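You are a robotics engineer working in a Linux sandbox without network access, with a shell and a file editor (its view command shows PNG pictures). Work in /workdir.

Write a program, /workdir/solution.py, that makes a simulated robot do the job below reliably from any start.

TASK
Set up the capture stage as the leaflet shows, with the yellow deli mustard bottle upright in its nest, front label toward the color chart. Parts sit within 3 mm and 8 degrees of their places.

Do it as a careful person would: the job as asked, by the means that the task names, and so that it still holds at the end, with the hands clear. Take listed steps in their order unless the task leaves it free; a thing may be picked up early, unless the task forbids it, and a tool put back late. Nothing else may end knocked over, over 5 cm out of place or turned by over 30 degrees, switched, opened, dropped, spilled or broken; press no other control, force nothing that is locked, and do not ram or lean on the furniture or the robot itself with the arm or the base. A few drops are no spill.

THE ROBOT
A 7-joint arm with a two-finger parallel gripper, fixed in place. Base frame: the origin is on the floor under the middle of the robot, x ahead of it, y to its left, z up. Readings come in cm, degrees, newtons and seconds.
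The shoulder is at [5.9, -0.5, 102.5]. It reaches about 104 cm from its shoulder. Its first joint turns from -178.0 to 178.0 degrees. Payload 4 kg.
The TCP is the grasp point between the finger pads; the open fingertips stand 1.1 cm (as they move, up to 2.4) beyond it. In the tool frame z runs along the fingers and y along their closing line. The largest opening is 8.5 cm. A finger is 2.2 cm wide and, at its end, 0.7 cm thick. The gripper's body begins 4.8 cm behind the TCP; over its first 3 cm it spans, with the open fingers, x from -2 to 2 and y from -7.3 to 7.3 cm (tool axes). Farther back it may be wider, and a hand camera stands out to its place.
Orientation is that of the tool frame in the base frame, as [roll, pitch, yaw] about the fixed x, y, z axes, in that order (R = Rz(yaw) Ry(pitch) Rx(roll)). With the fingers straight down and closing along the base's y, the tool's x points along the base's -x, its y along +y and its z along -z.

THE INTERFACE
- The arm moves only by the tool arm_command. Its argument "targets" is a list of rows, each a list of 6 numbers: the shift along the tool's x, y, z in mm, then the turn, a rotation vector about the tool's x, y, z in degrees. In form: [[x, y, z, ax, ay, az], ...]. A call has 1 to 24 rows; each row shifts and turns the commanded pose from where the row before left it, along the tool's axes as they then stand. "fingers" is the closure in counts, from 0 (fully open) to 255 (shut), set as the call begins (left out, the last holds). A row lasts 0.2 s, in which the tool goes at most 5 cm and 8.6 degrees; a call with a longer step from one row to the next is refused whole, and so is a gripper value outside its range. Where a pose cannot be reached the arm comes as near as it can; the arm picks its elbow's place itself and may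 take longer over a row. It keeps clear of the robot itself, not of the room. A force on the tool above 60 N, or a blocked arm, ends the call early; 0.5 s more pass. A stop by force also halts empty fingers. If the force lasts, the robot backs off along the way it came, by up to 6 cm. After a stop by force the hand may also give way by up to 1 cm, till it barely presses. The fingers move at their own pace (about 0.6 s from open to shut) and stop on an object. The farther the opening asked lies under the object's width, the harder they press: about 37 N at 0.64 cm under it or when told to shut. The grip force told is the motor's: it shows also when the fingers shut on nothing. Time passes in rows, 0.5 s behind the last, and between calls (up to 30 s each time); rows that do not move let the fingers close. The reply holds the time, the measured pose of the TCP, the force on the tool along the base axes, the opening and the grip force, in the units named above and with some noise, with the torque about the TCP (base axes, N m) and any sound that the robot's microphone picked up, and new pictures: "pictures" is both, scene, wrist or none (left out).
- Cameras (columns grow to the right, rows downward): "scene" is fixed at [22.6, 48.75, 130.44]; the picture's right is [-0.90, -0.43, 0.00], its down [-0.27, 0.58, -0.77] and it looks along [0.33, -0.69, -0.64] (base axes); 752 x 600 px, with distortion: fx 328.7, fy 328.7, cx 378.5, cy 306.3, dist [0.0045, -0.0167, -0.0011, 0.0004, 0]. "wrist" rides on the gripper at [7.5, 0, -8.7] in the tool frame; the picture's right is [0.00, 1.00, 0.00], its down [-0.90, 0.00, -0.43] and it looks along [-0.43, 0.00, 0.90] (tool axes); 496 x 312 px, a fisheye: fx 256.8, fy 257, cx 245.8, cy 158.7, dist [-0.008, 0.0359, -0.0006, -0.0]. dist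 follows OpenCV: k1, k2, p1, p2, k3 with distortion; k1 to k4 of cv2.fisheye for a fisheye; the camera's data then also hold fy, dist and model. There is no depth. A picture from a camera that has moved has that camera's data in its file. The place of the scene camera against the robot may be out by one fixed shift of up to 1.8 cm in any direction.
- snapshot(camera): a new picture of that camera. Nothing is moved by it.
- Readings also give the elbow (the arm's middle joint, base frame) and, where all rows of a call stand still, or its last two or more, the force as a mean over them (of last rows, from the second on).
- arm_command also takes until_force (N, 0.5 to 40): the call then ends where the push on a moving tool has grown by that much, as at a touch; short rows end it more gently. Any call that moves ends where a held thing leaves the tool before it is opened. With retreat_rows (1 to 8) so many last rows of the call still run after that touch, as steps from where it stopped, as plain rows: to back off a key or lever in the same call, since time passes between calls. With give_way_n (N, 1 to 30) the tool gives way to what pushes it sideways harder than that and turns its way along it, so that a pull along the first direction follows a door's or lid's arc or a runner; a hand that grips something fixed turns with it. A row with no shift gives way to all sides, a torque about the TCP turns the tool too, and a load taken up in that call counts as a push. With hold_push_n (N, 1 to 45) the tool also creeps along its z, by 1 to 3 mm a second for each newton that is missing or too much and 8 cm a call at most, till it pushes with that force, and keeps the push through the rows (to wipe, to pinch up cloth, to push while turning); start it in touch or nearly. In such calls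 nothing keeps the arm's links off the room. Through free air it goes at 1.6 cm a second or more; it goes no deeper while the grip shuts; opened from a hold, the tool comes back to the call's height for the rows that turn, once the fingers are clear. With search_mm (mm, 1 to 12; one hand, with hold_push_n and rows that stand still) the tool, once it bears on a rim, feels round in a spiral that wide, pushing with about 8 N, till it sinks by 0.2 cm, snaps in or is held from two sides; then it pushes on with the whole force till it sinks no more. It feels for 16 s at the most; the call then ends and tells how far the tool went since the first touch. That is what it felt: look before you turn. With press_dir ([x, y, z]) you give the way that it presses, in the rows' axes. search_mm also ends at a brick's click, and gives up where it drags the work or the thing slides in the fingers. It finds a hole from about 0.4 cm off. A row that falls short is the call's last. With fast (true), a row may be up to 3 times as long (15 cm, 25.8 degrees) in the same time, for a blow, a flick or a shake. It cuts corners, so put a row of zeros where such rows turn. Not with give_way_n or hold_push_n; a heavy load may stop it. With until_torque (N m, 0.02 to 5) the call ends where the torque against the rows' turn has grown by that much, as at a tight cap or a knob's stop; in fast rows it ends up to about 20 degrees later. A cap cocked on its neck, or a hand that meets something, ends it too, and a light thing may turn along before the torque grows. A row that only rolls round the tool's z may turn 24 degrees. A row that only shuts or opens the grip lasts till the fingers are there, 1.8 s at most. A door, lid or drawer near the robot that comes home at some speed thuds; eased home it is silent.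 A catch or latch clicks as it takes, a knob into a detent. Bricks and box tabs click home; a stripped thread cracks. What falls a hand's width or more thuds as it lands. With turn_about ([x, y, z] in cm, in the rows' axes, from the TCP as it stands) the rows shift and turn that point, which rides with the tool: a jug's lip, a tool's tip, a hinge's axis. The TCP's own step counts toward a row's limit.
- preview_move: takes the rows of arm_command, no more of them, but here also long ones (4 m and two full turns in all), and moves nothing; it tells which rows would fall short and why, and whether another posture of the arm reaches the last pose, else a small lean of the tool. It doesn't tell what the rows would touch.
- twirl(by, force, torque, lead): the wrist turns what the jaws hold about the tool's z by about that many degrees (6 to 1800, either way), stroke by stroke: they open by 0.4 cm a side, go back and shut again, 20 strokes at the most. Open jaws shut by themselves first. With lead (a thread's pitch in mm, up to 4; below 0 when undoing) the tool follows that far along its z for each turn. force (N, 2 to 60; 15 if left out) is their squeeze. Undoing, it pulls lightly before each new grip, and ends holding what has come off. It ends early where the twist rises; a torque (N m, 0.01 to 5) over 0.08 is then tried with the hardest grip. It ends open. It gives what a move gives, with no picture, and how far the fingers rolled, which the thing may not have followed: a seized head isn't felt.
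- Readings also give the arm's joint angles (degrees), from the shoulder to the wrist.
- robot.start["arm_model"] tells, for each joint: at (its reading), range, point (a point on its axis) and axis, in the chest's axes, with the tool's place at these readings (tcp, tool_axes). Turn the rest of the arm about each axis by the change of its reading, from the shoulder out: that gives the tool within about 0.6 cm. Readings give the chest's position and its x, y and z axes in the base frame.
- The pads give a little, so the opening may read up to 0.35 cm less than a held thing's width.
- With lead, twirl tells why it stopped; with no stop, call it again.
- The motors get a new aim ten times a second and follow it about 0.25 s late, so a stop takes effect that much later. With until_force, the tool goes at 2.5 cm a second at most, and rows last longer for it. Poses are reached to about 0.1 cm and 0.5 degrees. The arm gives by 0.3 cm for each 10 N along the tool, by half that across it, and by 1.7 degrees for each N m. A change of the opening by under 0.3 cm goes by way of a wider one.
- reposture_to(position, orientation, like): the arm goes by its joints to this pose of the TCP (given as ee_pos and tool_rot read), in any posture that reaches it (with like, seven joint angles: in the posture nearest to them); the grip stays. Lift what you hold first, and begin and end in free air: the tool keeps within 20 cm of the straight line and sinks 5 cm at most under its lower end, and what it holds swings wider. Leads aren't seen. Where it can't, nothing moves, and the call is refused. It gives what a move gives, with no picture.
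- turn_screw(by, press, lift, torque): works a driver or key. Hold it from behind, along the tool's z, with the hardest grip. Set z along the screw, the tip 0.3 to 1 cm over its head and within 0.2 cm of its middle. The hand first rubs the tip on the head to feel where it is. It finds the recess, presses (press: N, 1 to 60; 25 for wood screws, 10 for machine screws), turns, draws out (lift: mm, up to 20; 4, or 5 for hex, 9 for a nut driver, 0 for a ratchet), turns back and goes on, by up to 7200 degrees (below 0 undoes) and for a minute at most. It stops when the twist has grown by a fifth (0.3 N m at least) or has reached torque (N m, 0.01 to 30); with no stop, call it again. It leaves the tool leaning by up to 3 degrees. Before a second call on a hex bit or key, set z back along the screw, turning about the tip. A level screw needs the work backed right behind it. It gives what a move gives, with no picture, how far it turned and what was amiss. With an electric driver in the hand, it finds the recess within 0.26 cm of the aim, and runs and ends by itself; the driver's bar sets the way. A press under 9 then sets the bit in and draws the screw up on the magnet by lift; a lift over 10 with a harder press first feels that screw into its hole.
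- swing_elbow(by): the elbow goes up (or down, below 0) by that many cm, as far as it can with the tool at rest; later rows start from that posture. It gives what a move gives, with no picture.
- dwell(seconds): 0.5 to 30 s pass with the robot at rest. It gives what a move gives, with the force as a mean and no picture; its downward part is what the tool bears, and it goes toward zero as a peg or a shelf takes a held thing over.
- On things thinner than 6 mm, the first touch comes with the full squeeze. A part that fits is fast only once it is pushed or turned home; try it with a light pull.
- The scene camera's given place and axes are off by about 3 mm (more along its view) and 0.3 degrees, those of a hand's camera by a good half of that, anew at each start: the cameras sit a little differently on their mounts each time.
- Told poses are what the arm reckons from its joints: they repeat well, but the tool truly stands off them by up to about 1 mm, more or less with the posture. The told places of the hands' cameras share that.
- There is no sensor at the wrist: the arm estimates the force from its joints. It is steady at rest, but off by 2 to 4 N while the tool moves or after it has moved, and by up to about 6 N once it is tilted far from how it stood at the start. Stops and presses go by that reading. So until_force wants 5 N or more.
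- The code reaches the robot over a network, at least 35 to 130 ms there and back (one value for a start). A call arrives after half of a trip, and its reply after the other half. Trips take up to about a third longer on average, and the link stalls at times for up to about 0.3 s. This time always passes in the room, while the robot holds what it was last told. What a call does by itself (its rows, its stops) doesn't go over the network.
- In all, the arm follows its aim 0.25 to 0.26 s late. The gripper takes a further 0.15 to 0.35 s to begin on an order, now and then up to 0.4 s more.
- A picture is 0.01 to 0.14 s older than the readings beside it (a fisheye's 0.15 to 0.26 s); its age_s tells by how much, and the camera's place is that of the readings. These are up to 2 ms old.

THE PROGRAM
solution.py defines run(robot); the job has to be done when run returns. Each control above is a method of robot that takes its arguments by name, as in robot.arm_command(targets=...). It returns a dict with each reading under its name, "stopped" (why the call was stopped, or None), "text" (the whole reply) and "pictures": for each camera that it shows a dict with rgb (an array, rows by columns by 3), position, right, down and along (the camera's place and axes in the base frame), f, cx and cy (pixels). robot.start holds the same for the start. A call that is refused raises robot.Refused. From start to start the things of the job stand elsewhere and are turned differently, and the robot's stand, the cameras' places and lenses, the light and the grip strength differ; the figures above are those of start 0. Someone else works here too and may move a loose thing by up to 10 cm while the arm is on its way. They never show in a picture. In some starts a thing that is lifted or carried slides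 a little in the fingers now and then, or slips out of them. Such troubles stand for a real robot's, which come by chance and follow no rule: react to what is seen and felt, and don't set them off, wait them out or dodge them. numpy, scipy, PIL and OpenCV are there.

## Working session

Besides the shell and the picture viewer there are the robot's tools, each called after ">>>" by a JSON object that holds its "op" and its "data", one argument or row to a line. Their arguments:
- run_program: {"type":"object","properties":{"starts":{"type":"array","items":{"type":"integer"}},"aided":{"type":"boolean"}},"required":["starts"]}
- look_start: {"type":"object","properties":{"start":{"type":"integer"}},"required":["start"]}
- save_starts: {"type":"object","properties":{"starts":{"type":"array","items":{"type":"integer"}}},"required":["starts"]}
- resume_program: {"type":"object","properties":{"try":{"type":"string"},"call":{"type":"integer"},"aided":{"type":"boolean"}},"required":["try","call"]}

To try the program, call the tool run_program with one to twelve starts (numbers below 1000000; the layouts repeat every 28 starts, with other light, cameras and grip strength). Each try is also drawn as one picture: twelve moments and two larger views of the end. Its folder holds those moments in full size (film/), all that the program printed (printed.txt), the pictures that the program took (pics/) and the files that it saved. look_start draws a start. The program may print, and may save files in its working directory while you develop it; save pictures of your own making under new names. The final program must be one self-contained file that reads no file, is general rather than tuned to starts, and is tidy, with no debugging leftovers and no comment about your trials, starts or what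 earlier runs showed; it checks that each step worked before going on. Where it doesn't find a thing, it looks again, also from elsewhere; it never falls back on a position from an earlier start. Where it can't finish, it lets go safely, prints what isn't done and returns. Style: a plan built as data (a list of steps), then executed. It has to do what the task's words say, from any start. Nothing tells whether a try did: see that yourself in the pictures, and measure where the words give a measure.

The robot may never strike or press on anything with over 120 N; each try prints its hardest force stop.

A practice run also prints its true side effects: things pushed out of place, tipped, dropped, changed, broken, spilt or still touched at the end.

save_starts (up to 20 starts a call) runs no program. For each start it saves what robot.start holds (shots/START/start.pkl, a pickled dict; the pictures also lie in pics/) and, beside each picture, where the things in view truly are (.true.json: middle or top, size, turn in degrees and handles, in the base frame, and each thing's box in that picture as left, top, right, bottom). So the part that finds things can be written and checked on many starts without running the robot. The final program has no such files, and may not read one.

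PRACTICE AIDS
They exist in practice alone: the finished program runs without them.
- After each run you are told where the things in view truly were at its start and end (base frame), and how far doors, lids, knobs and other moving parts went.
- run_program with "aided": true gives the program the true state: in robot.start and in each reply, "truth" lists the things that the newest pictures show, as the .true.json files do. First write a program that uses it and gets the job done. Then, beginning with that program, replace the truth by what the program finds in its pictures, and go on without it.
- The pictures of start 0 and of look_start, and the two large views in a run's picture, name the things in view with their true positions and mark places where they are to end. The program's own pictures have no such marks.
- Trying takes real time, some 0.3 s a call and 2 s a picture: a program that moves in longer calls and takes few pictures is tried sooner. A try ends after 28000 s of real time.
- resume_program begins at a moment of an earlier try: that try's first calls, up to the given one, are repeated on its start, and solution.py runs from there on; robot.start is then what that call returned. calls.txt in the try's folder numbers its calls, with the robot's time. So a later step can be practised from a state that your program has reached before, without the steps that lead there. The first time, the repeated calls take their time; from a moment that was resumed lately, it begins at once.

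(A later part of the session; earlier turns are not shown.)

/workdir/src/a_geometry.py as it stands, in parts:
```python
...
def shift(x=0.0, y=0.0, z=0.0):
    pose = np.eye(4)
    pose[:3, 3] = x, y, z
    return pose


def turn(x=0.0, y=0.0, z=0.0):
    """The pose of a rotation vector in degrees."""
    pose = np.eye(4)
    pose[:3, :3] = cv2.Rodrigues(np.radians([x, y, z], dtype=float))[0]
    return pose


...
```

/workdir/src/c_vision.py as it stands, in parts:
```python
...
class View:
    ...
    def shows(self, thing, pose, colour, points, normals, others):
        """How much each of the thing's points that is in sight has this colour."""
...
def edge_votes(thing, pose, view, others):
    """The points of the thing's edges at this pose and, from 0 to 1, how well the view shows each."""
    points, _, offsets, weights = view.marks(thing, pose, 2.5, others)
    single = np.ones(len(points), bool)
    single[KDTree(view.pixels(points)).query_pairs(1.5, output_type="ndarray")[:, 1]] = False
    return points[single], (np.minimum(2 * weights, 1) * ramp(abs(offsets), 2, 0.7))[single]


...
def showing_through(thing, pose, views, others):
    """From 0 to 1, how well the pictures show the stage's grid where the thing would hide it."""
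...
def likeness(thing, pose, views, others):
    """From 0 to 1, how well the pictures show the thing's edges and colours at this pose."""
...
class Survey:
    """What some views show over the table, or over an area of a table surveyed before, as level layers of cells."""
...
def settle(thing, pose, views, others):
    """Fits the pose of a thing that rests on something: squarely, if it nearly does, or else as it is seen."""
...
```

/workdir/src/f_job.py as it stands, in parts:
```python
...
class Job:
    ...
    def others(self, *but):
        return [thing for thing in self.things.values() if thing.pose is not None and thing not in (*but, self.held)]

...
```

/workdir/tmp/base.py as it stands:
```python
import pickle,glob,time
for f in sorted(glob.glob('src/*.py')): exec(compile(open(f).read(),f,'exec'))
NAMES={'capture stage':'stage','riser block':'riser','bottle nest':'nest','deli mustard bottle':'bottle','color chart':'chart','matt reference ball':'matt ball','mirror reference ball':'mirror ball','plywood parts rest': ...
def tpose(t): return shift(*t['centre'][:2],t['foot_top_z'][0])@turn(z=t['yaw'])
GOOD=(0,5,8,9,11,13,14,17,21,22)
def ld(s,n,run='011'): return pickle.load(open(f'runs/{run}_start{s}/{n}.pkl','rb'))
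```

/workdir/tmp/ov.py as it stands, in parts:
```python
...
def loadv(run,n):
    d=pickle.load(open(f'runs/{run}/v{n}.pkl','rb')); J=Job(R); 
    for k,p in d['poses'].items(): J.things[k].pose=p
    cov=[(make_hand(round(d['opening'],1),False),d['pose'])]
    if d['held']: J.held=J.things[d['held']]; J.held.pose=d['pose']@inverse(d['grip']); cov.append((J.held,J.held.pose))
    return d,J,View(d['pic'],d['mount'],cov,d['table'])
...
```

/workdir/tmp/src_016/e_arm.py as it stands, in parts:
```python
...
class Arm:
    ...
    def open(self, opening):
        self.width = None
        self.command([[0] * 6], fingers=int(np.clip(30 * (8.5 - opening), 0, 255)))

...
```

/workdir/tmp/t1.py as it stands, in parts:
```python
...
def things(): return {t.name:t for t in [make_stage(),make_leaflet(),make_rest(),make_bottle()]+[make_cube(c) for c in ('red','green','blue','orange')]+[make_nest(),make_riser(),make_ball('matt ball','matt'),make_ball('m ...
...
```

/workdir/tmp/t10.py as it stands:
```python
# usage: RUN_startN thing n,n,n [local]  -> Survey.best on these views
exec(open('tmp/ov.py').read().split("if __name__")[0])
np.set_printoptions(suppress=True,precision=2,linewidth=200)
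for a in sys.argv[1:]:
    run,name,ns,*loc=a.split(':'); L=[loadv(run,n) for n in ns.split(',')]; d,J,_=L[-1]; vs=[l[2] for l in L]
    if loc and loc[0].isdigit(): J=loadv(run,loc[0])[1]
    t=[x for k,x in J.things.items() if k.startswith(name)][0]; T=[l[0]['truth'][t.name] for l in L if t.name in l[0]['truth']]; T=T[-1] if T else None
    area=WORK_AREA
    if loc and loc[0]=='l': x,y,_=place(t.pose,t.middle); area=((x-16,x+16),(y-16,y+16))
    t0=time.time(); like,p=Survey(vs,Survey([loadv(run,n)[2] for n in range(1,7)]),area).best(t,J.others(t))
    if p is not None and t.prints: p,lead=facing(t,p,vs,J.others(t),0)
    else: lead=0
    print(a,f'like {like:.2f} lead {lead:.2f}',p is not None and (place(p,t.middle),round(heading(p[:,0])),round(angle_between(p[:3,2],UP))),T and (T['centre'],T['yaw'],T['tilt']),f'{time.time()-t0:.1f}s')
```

View /workdir/runs/017_start2/film.png

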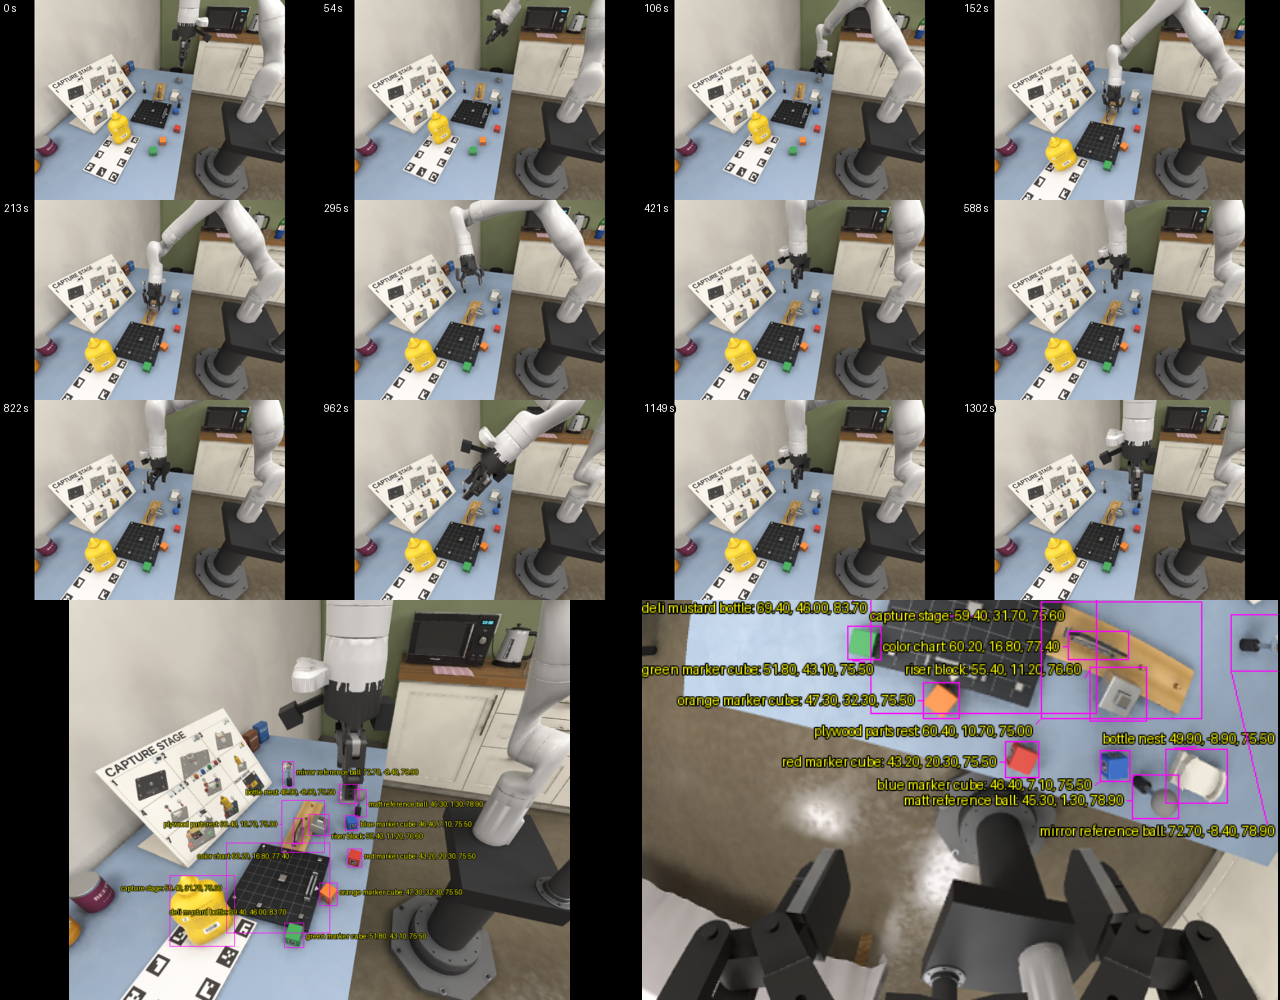

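```bash
cd /workdir
cat > tmp/t11.py <<'EOF'
exec(open('tmp/ov.py').read().split("if __name__")[0])
import os,warnings; warnings.simplefilter('ignore')
np.set_printoptions(suppress=True,precision=2,linewidth=200)
name=sys.argv[1]; seen=set()
for f in sorted(glob.glob('runs/01[34678]_start*/'))[::-1]:
    run=f.split('/')[1]; s=run.split('start')[1]
    if s in seen: continue
    seen.add(s); L=[loadv(run,n) for n in range(1,7)]; vs=[l[2] for l in L]; J=loadv(run,9 if not os.path.exists(f+'v15.pkl') else 15)[1]; J.held=None
    T=[l[0]['truth'][name] for l in L if name in l[0]['truth']][0]; t=J.things[name]; oth=J.others(t)
    P=settle(t,shift(*T['centre'])@turn(z=T['yaw'])@shift(*-t.middle),vs,oth)
    def comps(P): return ' '.join(f"{c} {np.mean(x):.2f}/{len(x)}" for c,p,n in t.prints for x in [np.concatenate([v.shows(t,P,c,p,n,oth) for v in vs])])
    F=P@turn(z=180)
    print(s,f'like {likeness(t,P,vs,oth):.2f} e {np.mean(np.concatenate([edge_votes(t,P,v,oth)[1] for v in vs])):.2f} thru {showing_through(t,P,vs,oth):.2f}|',comps(P),'| flipped',comps(F),f'{likeness(t,F,vs,oth):.2f}')
EOF
python3 tmp/t11.py chart; python3 tmp/t11.py bottle; grep -n 'bottle' runs/017_start25/log.txt | cut -c1-170 | head; grep -h 'SITS' runs/01[67]*/log.txt | grep -v chart | awk '{for(i=1;i<=NF;i++) if($i=="like") print $5,$(i+1)}' | sort | awk '{a[$1]=a[$1]" "$2} END{for(k in a) print k,a[k]}'
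```

```text
8 like 0.57 e 0.69 thru 0.00| colourful 0.91/78 grey 0.71/36 blank nan/0 | flipped colourful nan/0 grey nan/0 blank 0.00/77 0.04
7 like 0.47 e 0.70 thru 0.00| colourful 0.93/82 grey 0.47/36 blank nan/0 | flipped colourful nan/0 grey nan/0 blank 0.01/80 0.06
25 like 0.00 e 0.70 thru 0.00| colourful nan/0 grey nan/0 blank nan/0 | flipped colourful nan/0 grey nan/0 blank nan/0 0.00
2 like 0.00 e 0.72 thru 0.00| colourful nan/0 grey nan/0 blank nan/0 | flipped colourful nan/0 grey nan/0 blank nan/0 0.00
16 like 0.00 e 0.72 thru 0.00| colourful nan/0 grey nan/0 blank nan/0 | flipped colourful nan/0 grey nan/0 blank nan/0 0.00
13 like 0.00 e 0.71 thru 0.00| colourful nan/0 grey nan/0 blank nan/0 | flipped colourful nan/0 grey nan/0 blank nan/0 0.00
5 like 0.61 e 0.71 thru 0.00| colourful 0.92/36 grey 0.73/15 blank nan/0 | flipped colourful nan/0 grey nan/0 blank 0.00/30 0.02
6 like 0.00 e 0.77 thru 0.00| colourful nan/0 grey nan/0 blank nan/0 | flipped colourful nan/0 grey nan/0 blank nan/0 0.00
4 like 0.68 e 0.69 thru 0.00| colourful 1.00/6 grey nan/0 blank nan/0 | flipped colourful nan/0 grey nan/0 blank 0.00/4 0.00
3 like 0.67 e 0.69 thru 0.00| colourful 0.96/30 grey nan/0 blank nan/0 | flipped colourful nan/0 grey nan/0 blank 0.00/23 0.05
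1 like 0.00 e 0.69 thru 0.00| colourful nan/0 grey nan/0 blank nan/0 | flipped colourful nan/0 grey nan/0 blank nan/0 0.00
0 like 0.00 e 0.72 thru 0.00| colourful nan/0 grey nan/0 blank nan/0 | flipped colourful nan/0 grey nan/0 blank nan/0 0.00
8 like 0.70 e 0.87 thru 0.00| light 0.92/73 yellow nan/0 | flipped light nan/0 yellow 0.08/73 0.71
7 like 0.78 e 0.91 thru 0.00| light nan/0 yellow 0.66/74 | flipped light 0.32/74 yellow nan/0 0.76
25 like 0.72 e 0.81 thru 0.00| light nan/0 yellow nan/0 | flipped light nan/0 yellow nan/0 0.73
2 like 0.84 e 0.93 thru 0.00| light nan/0 yellow 0.62/25 | flipped light 0.38/25 yellow nan/0 0.84
16 like 0.88 e 0.96 thru 0.26| light nan/0 yellow 0.78/3 | flipped light 0.21/3 yellow nan/0 0.89
13 like 0.79 e 0.94 thru 0.00| light 0.91/73 yellow nan/0 | flipped light nan/0 yellow 0.08/73 0.79
5 like 0.79 e 0.90 thru 0.44| light 0.88/31 yellow 0.64/25 | flipped light 0.35/25 yellow 0.07/31 0.79
6 like 0.80 e 0.90 thru 0.00| light 0.93/25 yellow nan/0 | flipped light nan/0 yellow 0.06/25 0.79
4 like 0.82 e 0.99 thru 0.00| light 0.91/77 yellow nan/0 | flipped light nan/0 yellow 0.08/77 0.82
3 like 0.85 e 0.95 thru 0.00| light nan/0 yellow 0.57/39 | flipped light 0.25/39 yellow nan/0 0.85
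1 like 0.82 e 0.98 thru 0.00| light 0.93/73 yellow nan/0 | flipped light nan/0 yellow 0.07/73 0.83
0 like 0.85 e 0.96 thru 0.00| light 0.97/25 yellow 0.59/17 | flipped light 0.32/17 yellow 0.03/25 0.85
14:[16 33s c4] search bottle True [58.12 33.94 74.02] like 0.85 lead 0.00 err [-0.    0.19 -0.39] yaw -179.6 tilt 0.3/0
278:[350 591s c52] confirm bottle True [58.24 33.73 74.4 ] like 0.88 lead 0.00 err [ 0.14  0.03 -0.  ] yaw -179.4 tilt 0.0/0
280:[352 596s c52] confirm bottle True [58.21 33.7  74.4 ] like 0.86 lead 0.00 err [ 0.11 -0.   -0.  ] yaw -179.0 tilt 0.0/0
282:[354 603s c52] confirm bottle True [58.22 33.7  74.4 ] like 0.84 lead 0.00 err [ 0.12 -0.   -0.  ] yaw -179.5 tilt 0.0/0
283:[354 603s c52] MOVE bottle True cost 1.7 w 3.66 roll 81 spin 117->-80 lean [ 0. -5.]->[-0. -5.] [58.22 33.7  74.4 ] -> [61.45  7.81 79.97]
285:[358 608s c52] confirm bottle True [58.23 33.77 74.4 ] like 0.81 lead 0.00 err [ 0.13  0.07 -0.  ] yaw -179.4 tilt 0.0/0
298:[376 636s c53] SITS bottle True [0.1 1. ] like 0.85 err [-0.06 -0.13 -0.03] yaw -179.4 tilt 0.0/0
orange  0.70 0.72 0.75 0.75 0.76 0.77 0.77 0.79 0.79 0.83 0.84
mirror  0.55 0.62 0.65 0.68 0.69 0.70 0.70 0.70 0.71 0.73 0.74
red  0.78 0.82 0.83 0.86 0.90 0.93 0.93 0.94 0.94 0.95 0.95
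riser  0.07 0.07 0.07 0.08 0.58 0.70 0.76 0.77 0.77 0.77 0.79 0.88
nest  0.69 0.70 0.75 0.76 0.77 0.77 0.80 0.82
matt  0.63 0.69 0.73 0.77 0.79 0.81 0.83 0.83 0.84 0.84 0.84
bottle  0.81 0.81 0.84 0.85 0.86 0.86 0.88 0.89 0.89 0.89 0.90
green  0.85 0.87 0.88 0.89 0.89 0.91 0.93 0.95 0.95 0.96 0.96
blue  0.77 0.78 0.79 0.81 0.82 0.85 0.86 0.86 0.89 0.89 0.94
```

```bash
cd /workdir && sed -n 276,286p runs/017_start25/log.txt | cut -c1-170; python3 tmp/ov.py 017_start25 $(sed -n 276,283p runs/017_start25/log.txt | grep -o 'look [0-9]*' | cut -d' ' -f2) 3;  grep -v '  stage' runs/017_start16/log.txt | awk -F'[][ ]' '($2>=100 && $2<=140)|| ($2>=188 && $2<=215) || ($2>=270 && $2<=300)' | cut -c1-190
```

```text
[346 585s c51] SITS red cube True [0.14 0.11] like 0.86 err [ 0.13 -0.13 -0.03] yaw -0.5 tilt 0.0/0
[350 591s c52] look 72 [58.44 33.85 99.82] J [ 31  47  -5  43   4  89 -14] op 8.51
[350 591s c52] confirm bottle True [58.24 33.73 74.4 ] like 0.88 lead 0.00 err [ 0.14  0.03 -0.  ] yaw -179.4 tilt 0.0/0
[352 596s c52] look 73 [61.75 27.6  98.21] J [ 15  52   1  42 -25  93 -74] op 8.51
[352 596s c52] confirm bottle True [58.21 33.7  74.4 ] like 0.86 lead 0.00 err [ 0.11 -0.   -0.  ] yaw -179.0 tilt 0.0/0
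[354 603s c52] look 74 [58.22 33.93 99.87] J [ 28  48 -16  42  12  90  42] op 8.51
[354 603s c52] confirm bottle True [58.22 33.7  74.4 ] like 0.84 lead 0.00 err [ 0.12 -0.   -0.  ] yaw -179.5 tilt 0.0/0
[354 603s c52] MOVE bottle True cost 1.7 w 3.66 roll 81 spin 117->-80 lean [ 0. -5.]->[-0. -5.] [58.22 33.7  74.4 ] -> [61.45  7.81 79.97]
[358 608s c52] look 75 [58.22 33.83 96.67] J [ 28  50 -21  47  21  87  74] op 5.31
[358 608s c52] confirm bottle True [58.23 33.77 74.4 ] like 0.81 lead 0.00 err [ 0.13  0.07 -0.  ] yaw -179.4 tilt 0.0/0
[360 611s c52]   feel True [0.02 0.09 0.01] [ 0.1  -0.4  -0.04] F [0.3, -1.2, -1.4]
[101 197s c37] look 26 [65.3  25.29 88.92] J [ 16  55 -19  49  15  77 118] op 4.64
[101 197s c37] SITS matt ball True [0.04 0.  ] like 0.84 err [ 0.03 -0.03  0.  ] yaw 0.0 tilt 0.0/0
[101 197s c38] MOVE mirror ball True cost 0.0 w 3.8 roll 127 spin 105->133 lean [-0. -0.]->[0. 0.] [ 46.06 -16.13  74.  ] -> [64.85  9.77 75.39]
[107 206s c38] look 27 [ 45.99 -16.16  87.72] J [-28  29  -9 104   6  49 121] op 5.44
[107 206s c38] confirm mirror ball False [ 46.06 -16.13  74.  ] like 0.41 lead 0.00 err [ 0.06 -0.03  0.02] yaw 0.0 tilt 0.0/0
[107 206s c38] >> find mirror ball
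[107 206s c38] >> inspect mirror ball
[111 211s c38] look 28 [ 43.3  -11.37  96.18] J [-18  11 -11 114  18  48 116] op 8.51
[113 216s c39] look 29 [ 51.57 -16.12  96.15] J [-10  38  12  70  -2  86  21] op 8.51
[115 222s c39] look 30 [ 43.29 -20.86  96.08] J [-13  25  38  98 -31  71 -57] op 8.51
[115 222s c39] confirm mirror ball True [ 46.02 -16.13  74.  ] like 0.63 lead 0.00 err [ 0.02 -0.03  0.02] yaw 0.0 tilt 0.0/0
[115 222s c40] MOVE mirror ball True cost 0.0 w 3.8 roll 127 spin 105->133 lean [0. 0.]->[0. 0.] [ 46.02 -16.13  74.  ] -> [64.85  9.77 75.39]
[120 233s c40] look 31 [ 45.97 -16.12  87.73] J [-33  29 -16 104  10  49 118] op 5.44
[120 233s c41] confirm mirror ball False [ 46.02 -16.13  74.  ] like 0.45 lead 0.00 err [ 0.02 -0.03  0.02] yaw 0.0 tilt 0.0/0
[120 233s c41] >> find mirror ball
[120 233s c41] >> inspect mirror ball
[124 238s c41] look 32 [ 43.23 -11.36  96.08] J [-23  12 -18 114  21  48 112] op 8.51
[126 244s c41] look 33 [ 51.58 -16.12  96.12] J [-13  38   7  70   1  87  19] op 8.51
[128 249s c41] look 34 [ 43.3  -20.84  96.06] J [-18  24  31  98 -29  69 -60] op 8.51
[128 249s c42] confirm mirror ball True [ 46.06 -16.14  74.  ] like 0.65 lead 0.00 err [ 0.06 -0.04  0.02] yaw 0.0 tilt 0.0/0
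[128 249s c42] MOVE mirror ball True cost 0.0 w 3.8 roll 127 spin 105->133 lean [-0. -0.]->[0. 0.] [ 46.06 -16.14  74.  ] -> [64.85  9.77 75.39]
[133 260s c42] look 35 [ 45.99 -16.07  87.76] J [-38  30 -23 103  15  50 113] op 5.44
[133 260s c43] confirm mirror ball False [ 46.06 -16.14  74.  ] like 0.41 lead 0.00 err [ 0.06 -0.04  0.02] yaw 0.0 tilt 0.0/0
[133 260s c43] >> find mirror ball
[133 260s c43] >> inspect mirror ball
[137 266s c43] look 36 [ 43.26 -11.39  96.12] J [-30  12 -26 114  24  49 110] op 8.51
[139 271s c43] look 37 [ 51.56 -16.18  96.11] J [-17  38   0  70   4  87  16] op 8.51
[192 369s c55] look 47 [41.86  8.43 81.78] J [ -6  48   1  95 -26  72 -23] op 4.61
[192 369s c55] confirm blue cube True [40.54  9.83 74.  ] like 0.85 lead 0.71 err [ 0.04 -0.07  0.  ] yaw -0.4 tilt 0.0/0
[194 372s c55]   feel True [-0.02 -0.02  0.02] [ 0.03 -0.18 -0.15] F [0.6, 0.1, 2.2]
[195 373s c55]   feel True [-0.01 -0.    0.01] [-0.01  0.3  -0.13] F [0.1, 0.3, -0.6]
[197 376s c55]   closed 3.01 36.8
[199 378s c55] look 48 [42.    8.28 79.06] J [ -6  51   1  95 -26  69 -22] op 3.01
[199 378s c55]   grip True votes 0.99/57 in tool [-0.7   0.08  2.41] err [-0.   -0.16 -0.03] yaw 0.8 tilt 0.1/0
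[199 378s c55]   way 14 top 87.8 swing -46 strain 0.0 roll -22->-47
[202 384s c55] look 49 [58.8   7.78 80.42] J [-11  52   4  88 -50  61 -45] op 3.01
[202 384s c55]   grip True votes 1.00/58 in tool [-0.69  0.04  2.41] err [-0.06 -0.14  0.02] yaw -0.3 tilt 0.2/0
[204 386s c55]   feel True [ 0.02 -0.02  0.01] [-0.43 -0.23  0.04] F [2.7, 0.4, 0.5]
[205 388s c55] STOP stopped in row 7: the force on the tool changed by as much as was asked; the commanded pose now lies on the row's line, as far along as the tool got [58.81  7.85 78.94] [
[205 388s c55]   feel False [ 0.02 -0.03  0.8 ] [-0.73 -0.22  0.04] F [0.3, 2.0, 1.3]
[207 390s c55] look 50 [58.79  7.84 80.39] J [-11  53   4  87 -50  62 -45] op 3.01
[207 390s c55]   grip True votes 1.00/57 in tool [-0.72  0.02  2.41] err [-0.08 -0.14  0.03] yaw 0.1 tilt 0.7/1
[209 393s c55]   feel True [ 0.02 -0.   -0.02] [ 0.12 -0.13 -0.27] F [0.5, -0.1, 1.6]
[210 395s c55] STOP stopped in row 8: the force on the tool changed by as much as was asked; the commanded pose now lies on the row's line, as far along as the tool got [58.83  7.86 78.9 ] [
[210 395s c55]   feel False [0.03 0.02 0.78] [-0.98 -0.1  -0.07] F [0.7, 1.5, 1.8]
[212 397s c55] look 51 [58.76  7.79 80.28] J [-11  53   4  87 -50  62 -45] op 3.01
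[212 397s c55]   grip True votes 1.00/59 in tool [-0.67  0.01  2.41] err [ 0.01 -0.12 -0.  ] yaw 0.3 tilt 0.7/1
[214 400s c55]   feel True [-0.03  0.   -0.07] [ 0.06  0.16 -0.04] F [0.7, -1.6, 1.6]
[215 401s c55] STOP stopped in row 5: the force on the tool changed by as much as was asked; the commanded pose now lies on the row's line, as far along as the tool got [58.83  7.8  79.13] [
[215 401s c55]   feel False [-0.14 -0.05  0.99] [-0.15 -0.14  0.1 ] F [-1.7, 0.6, -0.3]
[271 469s c56]   feel True [-0.   -0.02  0.13] [-0.2   0.09  0.1 ] F [-0.1, 0.8, 2.0]
[272 470s c56] STOP stopped in row 6: the force on the tool changed by as much as was asked; the commanded pose now lies on the row's line, as far along as the tool got [59.08  7.72 79.5 ] [
[272 470s c56]   feel False [0.01 0.04 1.37] [0.   0.09 0.2 ] F [-0.3, 1.0, 1.3]
[273 472s c56] EXC in insert Trouble('it does not go into its place') t: 471.7 | ee_pos: [59.08, 7.64, 80.39] | tool_rot: [-180.0, 40.2, -92.0] | wrist_force: [0.4, -0.3, -0.6] | torque: [0.
[273 472s c56] >> put_away 
[273 472s c57] >> set_down 
[273 472s c57]   way 25 top 88.2 swing -28 strain 0.0 roll -47->-43
[277 480s c57] look 64 [ 47.14 -33.88  78.87] J [-52  60  15  72 -47  80 -36] op 3.01
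[277 480s c57]   grip True votes 0.99/56 in tool [-0.71  0.04  2.42] err [-0.04 -0.04 -0.02] yaw 0.1 tilt 0.0/0
[279 484s c57]   feel True [0.09 0.05 0.22] [ 0.04 -0.04  0.09] F [0.7, 0.1, 3.4]
[283 488s c57] look 65 [ 47.01 -33.81  81.72] J [-52  58  15  72 -46  82 -38] op 4.61
[283 488s c57] confirm blue cube True [ 48.08 -32.03  74.  ] like 0.84 lead 0.71 err [-0.12 -0.13 -0.  ] yaw -0.1 tilt 0.0/0
[283 488s c58] MOVE blue cube True cost 6.8 w 3.0 roll 138 spin 60->88 lean [ 0. 40.]->[ 0. 40.] [ 48.08 -32.03  74.  ] -> [58.81  9.95 75.39]
[288 499s c58] look 66 [ 47.04 -33.86  81.94] J [-77  64 -38  71  -3  68 113] op 4.61
[288 499s c58] confirm blue cube True [ 48.19 -31.98  74.  ] like 0.86 lead 1.00 err [-0.01 -0.08 -0.  ] yaw 0.4 tilt 0.0/0
[290 502s c58]   feel True [0.03 0.02 0.07] [ 0.01 -0.18 -0.04] F [0.2, 0.4, 2.1]
[291 503s c58]   feel True [-0.02 -0.02 -0.05] [ 0.01 -0.18 -0.04] F [1.6, 0.3, 2.8]
[293 506s c58]   closed 3.01 36.9
[295 508s c58] look 67 [ 47.08 -33.84  79.  ] J [-76  66 -38  71  -2  66 115] op 3.01
[295 508s c58]   grip True votes 0.97/83 in tool [0.73 0.06 2.39] err [-0.03 -0.15 -0.06] yaw -0.7 tilt 0.4/0
[295 508s c58]   way 25 top 87.3 swing 28 strain 0.0 roll 137->134
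[299 518s c58] look 68 [58.67  7.83 80.38] J [-37  62 -45  87  -2  47 100] op 3.01
[299 518s c58]   grip True votes 0.95/83 in tool [0.69 0.08 2.39] err [ 0.02 -0.09 -0.09] yaw 0.4 tilt 0.2/0
```

View /workdir/tmp/a.png

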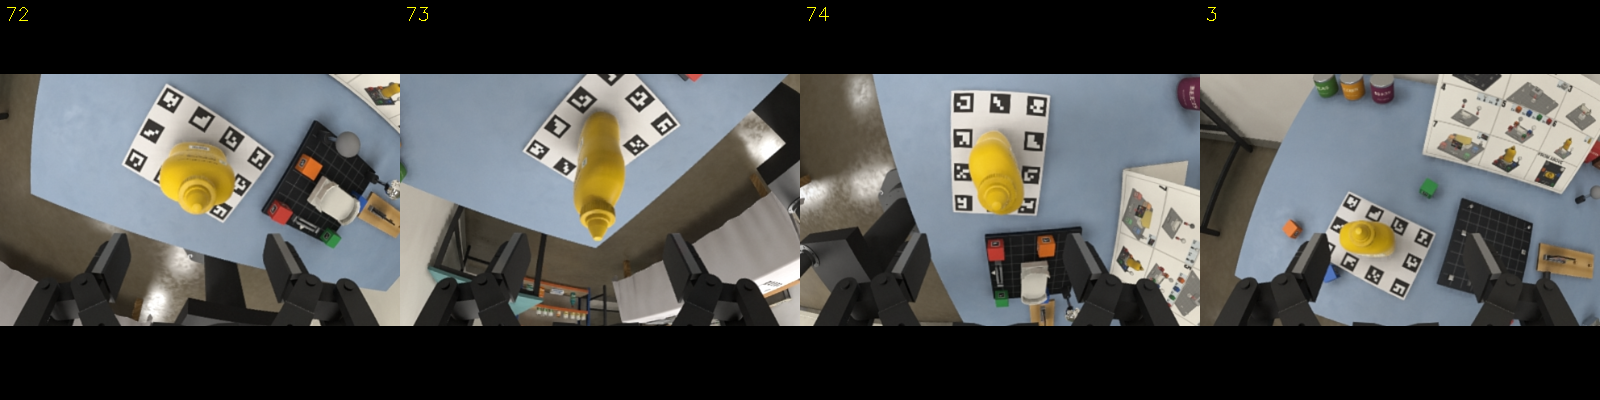

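```bash
cd /workdir && cat build.sh && wc -l src/*.py tmp/dev.py && cat src/a_geometry.py src/b_things.py
```

```text
#!/bin/bash
cd /workdir; cat src/*.py > solution.py; [ "$1" = dev ] && cat tmp/dev.py >> solution.py; [ -n "$2" ] && echo "$2" >> solution.py; python3 -m py_compile solution.py
  156 src/a_geometry.py
  204 src/b_things.py
  404 src/c_vision.py
  251 src/d_planning.py
   96 src/e_arm.py
  543 src/f_job.py
   82 tmp/dev.py
 1736 total
"""Sets up the capture stage as its leaflet shows. Lengths are in cm; a pose is a 4 x 4 matrix."""
import collections
import functools
import itertools
from dataclasses import dataclass, field, replace

import cv2
import numpy as np
from scipy import ndimage
from scipy.sparse import coo_matrix
from scipy.sparse.csgraph import dijkstra
from scipy.spatial import ConvexHull, KDTree
from scipy.spatial.transform import Rotation

RIGHT, BACK, UP = np.eye(3)


# ---------------------------------------------------------------- geometry

def shift(x=0.0, y=0.0, z=0.0):
    pose = np.eye(4)
    pose[:3, 3] = x, y, z
    return pose


def turn(x=0.0, y=0.0, z=0.0):
    """The pose of a rotation vector in degrees."""
    pose = np.eye(4)
    pose[:3, :3] = cv2.Rodrigues(np.radians([x, y, z], dtype=float))[0]
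    return pose


def inverse(pose):
    back = np.eye(4)
    back[:3, :3] = pose[:3, :3].T
    back[:3, 3] = -pose[:3, 3] @ pose[:3, :3]
    return back


def place(pose, points):
    return np.asarray(points) @ pose[:3, :3].T + pose[:3, 3]


def unit(vectors):
    return vectors / (np.linalg.norm(vectors, axis=-1, keepdims=True) + 1e-12)


def turn_of(pose):
    """The rotation vector of a pose, in degrees."""
    return Rotation.from_matrix(pose[:3, :3]).as_rotvec(degrees=True)


def angle_between(a, b):
    return np.degrees(np.arccos(np.clip(unit(a) @ unit(b), -1, 1)))


def swing_to(a, b):
    """The least turn that brings the direction a to b."""
    return turn(*unit(np.cross(a, b)) * angle_between(a, b))


def about(point, rotation):
    """The rotation, made about this point."""
    return shift(*point) @ rotation @ shift(*-np.asarray(point))


def heading(vector):
    return np.degrees(np.arctan2(vector[1], vector[0]))


def is_tipped(pose):
    return bool(pose[2, 2] < 0.94)


def wrap(degrees):
    return (degrees + 180) % 360 - 180


class Solid:
    """A convex piece of a thing. Of a smooth piece only the thing's outline shows in a picture."""

    def __init__(self, points, colour=None, smooth=False):
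        hull = ConvexHull(points)
        self.colour, self.smooth = colour, smooth
        self.corners = hull.points[hull.vertices]
        self.triangles, self.normals = hull.points[hull.simplices], hull.equations[:, :3]
        _, first, face = np.unique(hull.equations.round(5) + 0.0, axis=0, return_index=True, return_inverse=True)
        self.planes, face = hull.equations[first], face.ravel()
        edges = [(np.delete(hull.simplices[i], k), (face[i], face[j]))
                 for i, beside in enumerate(hull.neighbors) for k, j in enumerate(beside) if face[i] < face[j]]
        self.edge_ends = hull.points[np.array([ends for ends, _ in edges])]
        self.edge_faces = np.array([faces for _, faces in edges])
        self.creased = np.prod(self.planes[self.edge_faces, :3], axis=1).sum(axis=1) < 0.75
        self.middle = (self.corners.min(axis=0) + self.corners.max(axis=0)) / 2
        self.radius = np.linalg.norm(self.corners - self.middle, axis=1).max()

    def distance(self, points):
        """No more than the true distance of each point; below zero inside."""
        return (points @ self.planes[:, :3].T + self.planes[:, 3]).max(axis=-1)

    def blocks(self, eye, points, reach=1.0, grown=0.0):
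        """Which of the rays from the eye meet the piece within `reach` times the way to their point."""
        rays = points - eye
        hit = np.linalg.norm(np.cross(unit(rays), self.middle - eye), axis=1) < self.radius + 2 * grown
        if hit.any():
            slope = rays[hit] @ self.planes[:, :3].T
            slope[abs(slope) < 1e-9] = 1e-9
            when = (grown - self.planes[:, 3] - self.planes[:, :3] @ eye) / slope
            enters = np.where(slope < 0, when, 0).max(axis=1)
            hit[hit] = enters < np.minimum(np.where(slope > 0, when, np.inf).min(axis=1), reach)
        return hit

    def edges(self, eye, spacing):
        """Points on the edges that face the eye, with their directions and whether they bound the piece."""
        facing = (self.planes[:, :3] @ eye + self.planes[:, 3] > 0)[self.edge_faces]
        bounding = facing[:, 0] != facing[:, 1]
        shown = bounding if self.smooth else bounding | (facing[:, 0] & self.creased)
        start, end = self.edge_ends[shown].transpose(1, 0, 2)
        length = np.linalg.norm(end - start, axis=1)
        ends_at = np.cumsum(length)
        along = np.arange(spacing / 2, ends_at[-1] if len(length) else 0, spacing)
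        edge = np.searchsorted(ends_at, along)
        direction = unit(end - start)[edge]
        return end[edge] - direction * (ends_at[edge] - along)[:, None], direction, bounding[shown][edge]

    def surface(self, spacing):
        """Points spread over the faces, with their normals."""
        a, b, c = self.triangles.transpose(1, 0, 2)
        area = np.cumsum(np.linalg.norm(np.cross(b - a, c - a), axis=1) / 2)
        count = max(4, int(area[-1] / spacing ** 2))
        k = np.arange(count) + 0.5
        face = np.searchsorted(area, k * area[-1] / count)
        u, v = (k * 0.7548777 % 1)[:, None], (k * 0.5698403 % 1)[:, None]
        u, v = np.where(u + v > 1, 1 - u, u), np.where(u + v > 1, 1 - v, v)
        return a[face] + u * (b - a)[face] + v * (c - a)[face], self.normals[face]


def box(xs, ys, zs, **look):
    return Solid(list(itertools.product(xs, ys, zs)), **look)


def ring(a, b, z, power=2.0, sides=24):
    """A level superellipse with the half axes a and b."""
    angle = (np.arange(sides) + 0.5) * 2 * np.pi / sides
    c, s = np.cos(angle), np.sin(angle)
    scale = (abs(c) ** power + abs(s) ** power) ** (-1 / power)
    return np.c_[a * scale * c, b * scale * s, np.full(sides, z)]


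def lathe(profile, at=(0, 0), **look):
    return Solid(np.vstack([ring(r, r, z) for r, z in profile]) + [*at, 0], **look)


def ball(radius, height, **look):
    angles = np.radians(np.arange(7.5, 180, 15))
    return lathe(zip(radius * np.sin(angles), height + radius * np.cos(angles)), smooth=True, **look)


# ---------------------------------------------------------------- the things, each with its origin under its middle

TABLE = 74.0
PLATE = 1.4
CUBE_COLOURS = "red", "green", "blue", "orange"
QUARTERS = 0, 90, 180, 270
ANY_WAY = tuple(range(0, 360, 15))
OTHER_FACES = (90, 0, 0), (-90, 0, 0), (0, 90, 0), (0, -90, 0), (0, 180, 0)


@dataclass
class Hold:
    """A way to grip a part: the point of the pads that lies `bite` behind their tips meets its axis at `height`."""
    width: float
    height: float
    bite: float
    floor: float                                   # the pads stay above this height on the upright part
    headings: tuple                                # of the hand's x about the part's axis
    sides: tuple = (0,)                            # shifts of the pads along the part
    cost: float = 0.0


@dataclass(eq=False)
class Thing:
    """A thing's shape and look, and its pose once it is found."""
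    name: str
    solids: list
    symmetry: int = 1                              # equal turns about its axis; 0 when it is round
    prints: list = field(default_factory=list)     # (colour, points, normal): what tells its sides apart
    paints: list = field(default_factory=list)     # the same, for colours that are not those of a whole solid
    lines: np.ndarray = None                       # rows of point, direction, normal and kind: bright 1, dark -1, border 0
    holds: list = field(default_factory=list)
    flips: tuple = ()                              # turns about its middle that only its prints tell apart
    tips: tuple = ()                               # turns from upright to the other ways in which it can lie
    deck: float = 0.0                              # the height of its top, if other things may stand on it
    pose: np.ndarray = None
    lead: float = 0.0                              # how surely its prints have told which way it faces

    def __post_init__(self):
        self.corners = np.vstack([solid.corners for solid in self.solids])
        self.middle = (self.corners.min(axis=0) + self.corners.max(axis=0)) / 2
        self.radius = np.linalg.norm(self.corners - self.middle, axis=1).max()
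        centred = (turn(*tip) @ shift(*-self.middle) for tip in self.tips)
        self.lies = [shift(z=-place(pose, self.corners)[:, 2].min()) @ pose for pose in centred]

    def blocks(self, pose, eye, points, reach=1.0, grown=0.0):
        back = inverse(pose)
        eye, points = place(back, eye), place(back, points)
        hit = np.linalg.norm(np.cross(unit(points - eye), self.middle - eye), axis=1) < self.radius + 2 * grown
        if hit.any():
            hit[hit] = np.any([solid.blocks(eye, points[hit], reach, grown) for solid in self.solids], axis=0)
        return hit

    def distance(self, pose, points):
        points = place(inverse(pose), points)
        return np.min([solid.distance(points) for solid in self.solids], axis=0)


def twins(part, pose):
    """The poses in which the part looks the same."""
    return [pose @ turn(z=angle) for angle in (range(0, 360, 360 // part.symmetry) if part.symmetry else ANY_WAY)]


def patch(xs, ys, zs, count=5):
    """A grid of points within a flat rectangle."""
    return np.array(list(itertools.product(*(np.unique(np.linspace(*span, count)) for span in (xs, ys, zs)))))


def strokes(points, direction, normal, kind):
    return np.hstack([points, np.tile([*direction, *normal, kind], (len(points), 1))])


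def square(half, zs, at=(0, 0), **look):
    return box((at[0] - half, at[0] + half), (at[1] - half, at[1] + half), zs, **look)


def make_stage():
    solids = [square(10, (0, PLATE), colour="black"), square(0.9, (PLATE, PLATE + 1.2), (0, -0.5))]
    prints = [("light", patch((-0.3, 0.3), (-9.1, -8.7), (PLATE, PLATE), 2), UP),
              ("light", patch((-2.2, 2.2), (-8.25, -8.25), (PLATE + 1, PLATE + 1)), UP),
              ("light", patch((-2.2, 2.2), (-7.35, -7.35), (PLATE + 1, PLATE + 1)), UP)]
    for side in (-1, 1):
        solids += [square(0.5, (PLATE, PLATE + 1.1), (7.8 * side, y)) for y in (2.0, -7.8)]
        solids += [lathe([(0.4, PLATE), (0.4, PLATE + 1.7)], (7.8 * side, 8.0), smooth=True),
                   box((-2.6, 2.6), (-7.8 + 0.26 * side, -7.8 + 0.66 * side), (PLATE, PLATE + 1)),
                   box((3.28 * side, 3.67 * side), (-8.45, -7.15), (PLATE, PLATE + 1))]
        prints.append(("light", patch((7.6 * side, 8 * side), (1.8, 2.2), (PLATE + 1.1, PLATE + 1.1), 2), UP))
    across, along = np.meshgrid(2.45 * np.arange(-3, 4), 2.45 * (np.arange(-3, 3)[:, None] + [0.25, 0.5, 0.75]))
    points = np.c_[across.ravel(), along.ravel(), np.full(across.size, PLATE)]
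    lines = np.vstack([strokes(points, BACK, UP, 1), strokes(points[:, [1, 0, 2]], RIGHT, UP, 1)])
    return Thing("stage", solids, prints=prints, lines=lines, flips=((0, 0, 90), (0, 0, 180), (0, 0, -90)), deck=PLATE)


def make_riser():
    def block(*levels):
        return Solid(np.vstack([patch((-half, half), (-half, half), (z, z), 2) for half, z in levels]), colour="metal")
    solids = [block((2.28, 0.05), (2.28, 2.9), (2.18, 3)), block((0.9, 3), (0.9, 3.98), (0.73, 4.15))]
    return Thing("riser", solids, 4, holds=[Hold(4.6, 1.6, 1.0, 0.4, QUARTERS)], tips=OTHER_FACES)


def make_nest():
    solids = [box((-5.25, 5.25), (-2.58, 2.58), (0, 1.6), colour="white")]
    rim = np.array([(3.45, 2.79), (4.45, 2.08), (5.08, 0.9), (5.08, -0.9), (4.45, -2.08), (3.45, -2.79)])
    for end, k in itertools.product((-1, 1), range(len(rim) - 1)):
        outer = rim[k:k + 2] * end
        levels = (outer, 1.6), (outer, 3.1), (outer * [0.924, 0.9], 1.6), (outer * [0.924, 0.9], 2.4)
        solids.append(Solid([(*point, z) for points, z in levels for point in points], colour="white", smooth=True))
    return Thing("nest", solids, 2, holds=[Hold(5.2, 0.9, 0.7, 0.2, (0, 180))], tips=OTHER_FACES)


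def make_ball(name, colour):
    solids = [ball(1.9, 7.95, colour=colour), lathe([(0.97, 0), (0.97, 2.9)], colour="black", smooth=True),
              lathe([(0.37, 2.9), (0.37, 6.1)], smooth=True)]
    return Thing(name, solids, 0, holds=[Hold(3.8, 7.95, 1.5, 0, ANY_WAY)], tips=((0, 83.3, 0),))


def make_cube(colour):
    holds = [Hold(3.0, 1.6, 1.0, 0.35, QUARTERS, (0, -0.6, 0.6, -1.2, 1.2)),
             Hold(3.0, 2.2, 0.6, 1.2, QUARTERS, (0, -0.6, 0.6, -1.2, 1.2), cost=1.5),
             Hold(4.2, 1.7, 1.0, 0.5, (45, 135, 225, 315), (0, -0.3, 0.3), cost=2)]
    socket = ring(0.55, 0.55, 0, 8, 12)
    prints = [(f"smooth {colour}", socket + 3 * UP, UP), (f"patterned {colour}", socket, -UP)]
    for side in map(lambda angle: turn(z=angle), QUARTERS):
        prints.append((f"not {colour}", place(side, patch((1.5, 1.5), (-0.5, 0.5), (1.1, 2.1), 3)), side[:3, 0]))
    return Thing(f"{colour} cube", [square(1.475, (0.025, 2.975), colour=colour)], 4, prints, holds=holds,
                 flips=OTHER_FACES, tips=OTHER_FACES)


def make_bottle():
    def body(*levels):
        return Solid(np.vstack([ring(a, b, z, 2.6, 32) for a, b, z in levels]), colour="yellow", smooth=True)
    waist = 4.15, 2.52, 6.2
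    solids = [body((4.04, 2.3, 0), (4.53, 2.75, 0.5), (4.61, 2.8, 1.8), (4.47, 2.72, 3.5), waist),
              body(waist, (4.57, 2.75, 10.3), (4.41, 2.64, 12), (3.96, 2.4, 13.2), (2.95, 1.92, 14.3), (1.9, 1.62, 14.9)),
              lathe([(1.85, 15.1), (1.9, 16.2)], colour="yellow", smooth=True),
              lathe([(1.22, 16.2), (1.24, 16.7), (0.45, 18.6)], colour="yellow", smooth=True)]
    prints = [("light", patch((-2.2, 2.2), (-2.55, -2.55), (3.5, 10.5)), -BACK),
              ("yellow", patch((-2.2, 2.2), (2.55, 2.55), (3.5, 10.5)), BACK)]
    return Thing("bottle", solids, prints=prints, holds=[Hold(3.66, 15.65, 0.7, 14.85, ANY_WAY)],
                 flips=((0, 0, 180),), tips=OTHER_FACES[:2])


def make_chart():
    def face(xs, zs):
        return np.array(list(itertools.product(xs, [-0.2], zs)))
    columns, rows = 1.45 * np.arange(-1.5, 2), 3.0 + 1.2 * np.arange(-1, 2)
    xs, zs = np.add.outer(columns, [-0.45, -0.15, 0.15, 0.45]).ravel(), np.add.outer(rows, [-0.3, 0, 0.3]).ravel()
    lines = np.vstack([strokes(face((-1.45, 0, 1.45), zs), UP, -BACK, -1), strokes(face(xs, (2.4, 3.6)), RIGHT, -BACK, -1),
                       strokes(face((-2.82, 2.82), zs[3:]), UP, -BACK, 0), strokes(face(xs[:12], [1.26]), RIGHT, -BACK, 0)])
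    paints = [("colourful", np.vstack([face(xs[1::2], zs[3:6]), face(xs[[5, 6, 13, 14]], zs[6:])]), -BACK),
              ("grey", face(xs[:12:2], zs[:3]), -BACK),
              ("blank", patch((-2.6, 2.6), (0.2, 0.2), (1.3, 4.4), 6), BACK)]
    return Thing("chart", [box((-3.16, 3.16), (-0.2, 0.2), (0.03, 4.97), colour="ink")], prints=paints, paints=paints, lines=lines,
                 holds=[Hold(6.4, 3.4, 1.3, 1.6, (90, 270), (0, -0.5, 0.5))],
                 flips=((0, 0, 180), (0, 180, 0), (180, 0, 0)), tips=OTHER_FACES)


def make_rest():
    return Thing("parts rest", [box((-11, 11), (-3.5, 3.5), (0, 0.9), colour="wood")], 2, deck=0.9)


def make_board():
    return Thing("marker board", [box((-11, 11), (-8, 8), (0, 0.4), colour="plain")], 2, deck=0.4)


def make_leaflet():
    def prism(outline, **look):
        return Solid([(x, y, z) for x in (-21, 21) for y, z in outline], smooth=True, **look)
    return Thing("leaflet", [prism([(0, 0), (3.06, 6), (18, 6), (19.3, 0)], colour="plain"),
                             prism([(3.06, 6), (13.5, 26.5), (18, 6)])])


@functools.lru_cache
def make_hand(opening, with_camera=True):
    """The gripper and the wrist behind it, in the tool frame."""
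    inward, drop = (8.5 - opening) / 2, finger_drop(opening)
    solids = [box((-3, 3), (-3.75, 3.75), (-10, -7.5)), box((-1.5, 1.5), (-2, 2), (-7.5, -4.9)),
              lathe([(3.8, -9.9), (4.6, -17), (4.6, -26)]), lathe([(4.6, -26), (7, -29), (7, -36)]),
              box((-5.4, -3.2), (-1.7, 1.7), (-12, -8.3)),
              box((3.5, 7.3), (-4.5, 4.5), (-16.5, -13.5))]
    if with_camera:
        solids.append(Solid([*place(LENS, patch((-1.4, 1.4), (-1.4, 1.4), (-2.6, 0.1), 2)), (3.7, 0, -12.5)]))
    for side in (-1, 1):
        def link(half, outline):
            return Solid([(x, side * y, z) for x in (-half, half) for y, z in outline])
        pad, joint = opening / 2, (6.82 - inward, drop - 4.0)
        solids += [link(1.1, [(pad, drop + 1.1), (pad + 0.75, drop + 1.1), (pad + 1.3, drop + 0.45),
                              (pad + 1.3, drop - 2.64), (pad, drop - 2.64)]),
                   link(1.95, [(0.8, -7.4), (1.8, -8.2), (pad + 1.35, drop - 3.6), (pad + 1.2, drop - 2.8),
                               (pad + 0.3, drop - 2.8)]),
                   link(1.4, [(pad + 1.3, drop - 1.8), (joint[0] + 0.45, joint[1] + 0.5), (joint[0] + 0.65, joint[1] - 0.2),
                              (6.85 - 0.2 * inward, 0.5 * inward - 9), (3, -9), (pad + 0.8, drop - 3.3)])]
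    return Thing("hand", solids)


def finger_drop(opening):
    """How far the fingers advance as they close."""
    return np.sqrt(5.75 ** 2 - (opening / 2 - 0.55) ** 2) - 4.4


DOWN = turn(x=180)
LENS = shift(7.53, 0, -8.65) @ turn(y=-25.5) @ turn(z=90)
```

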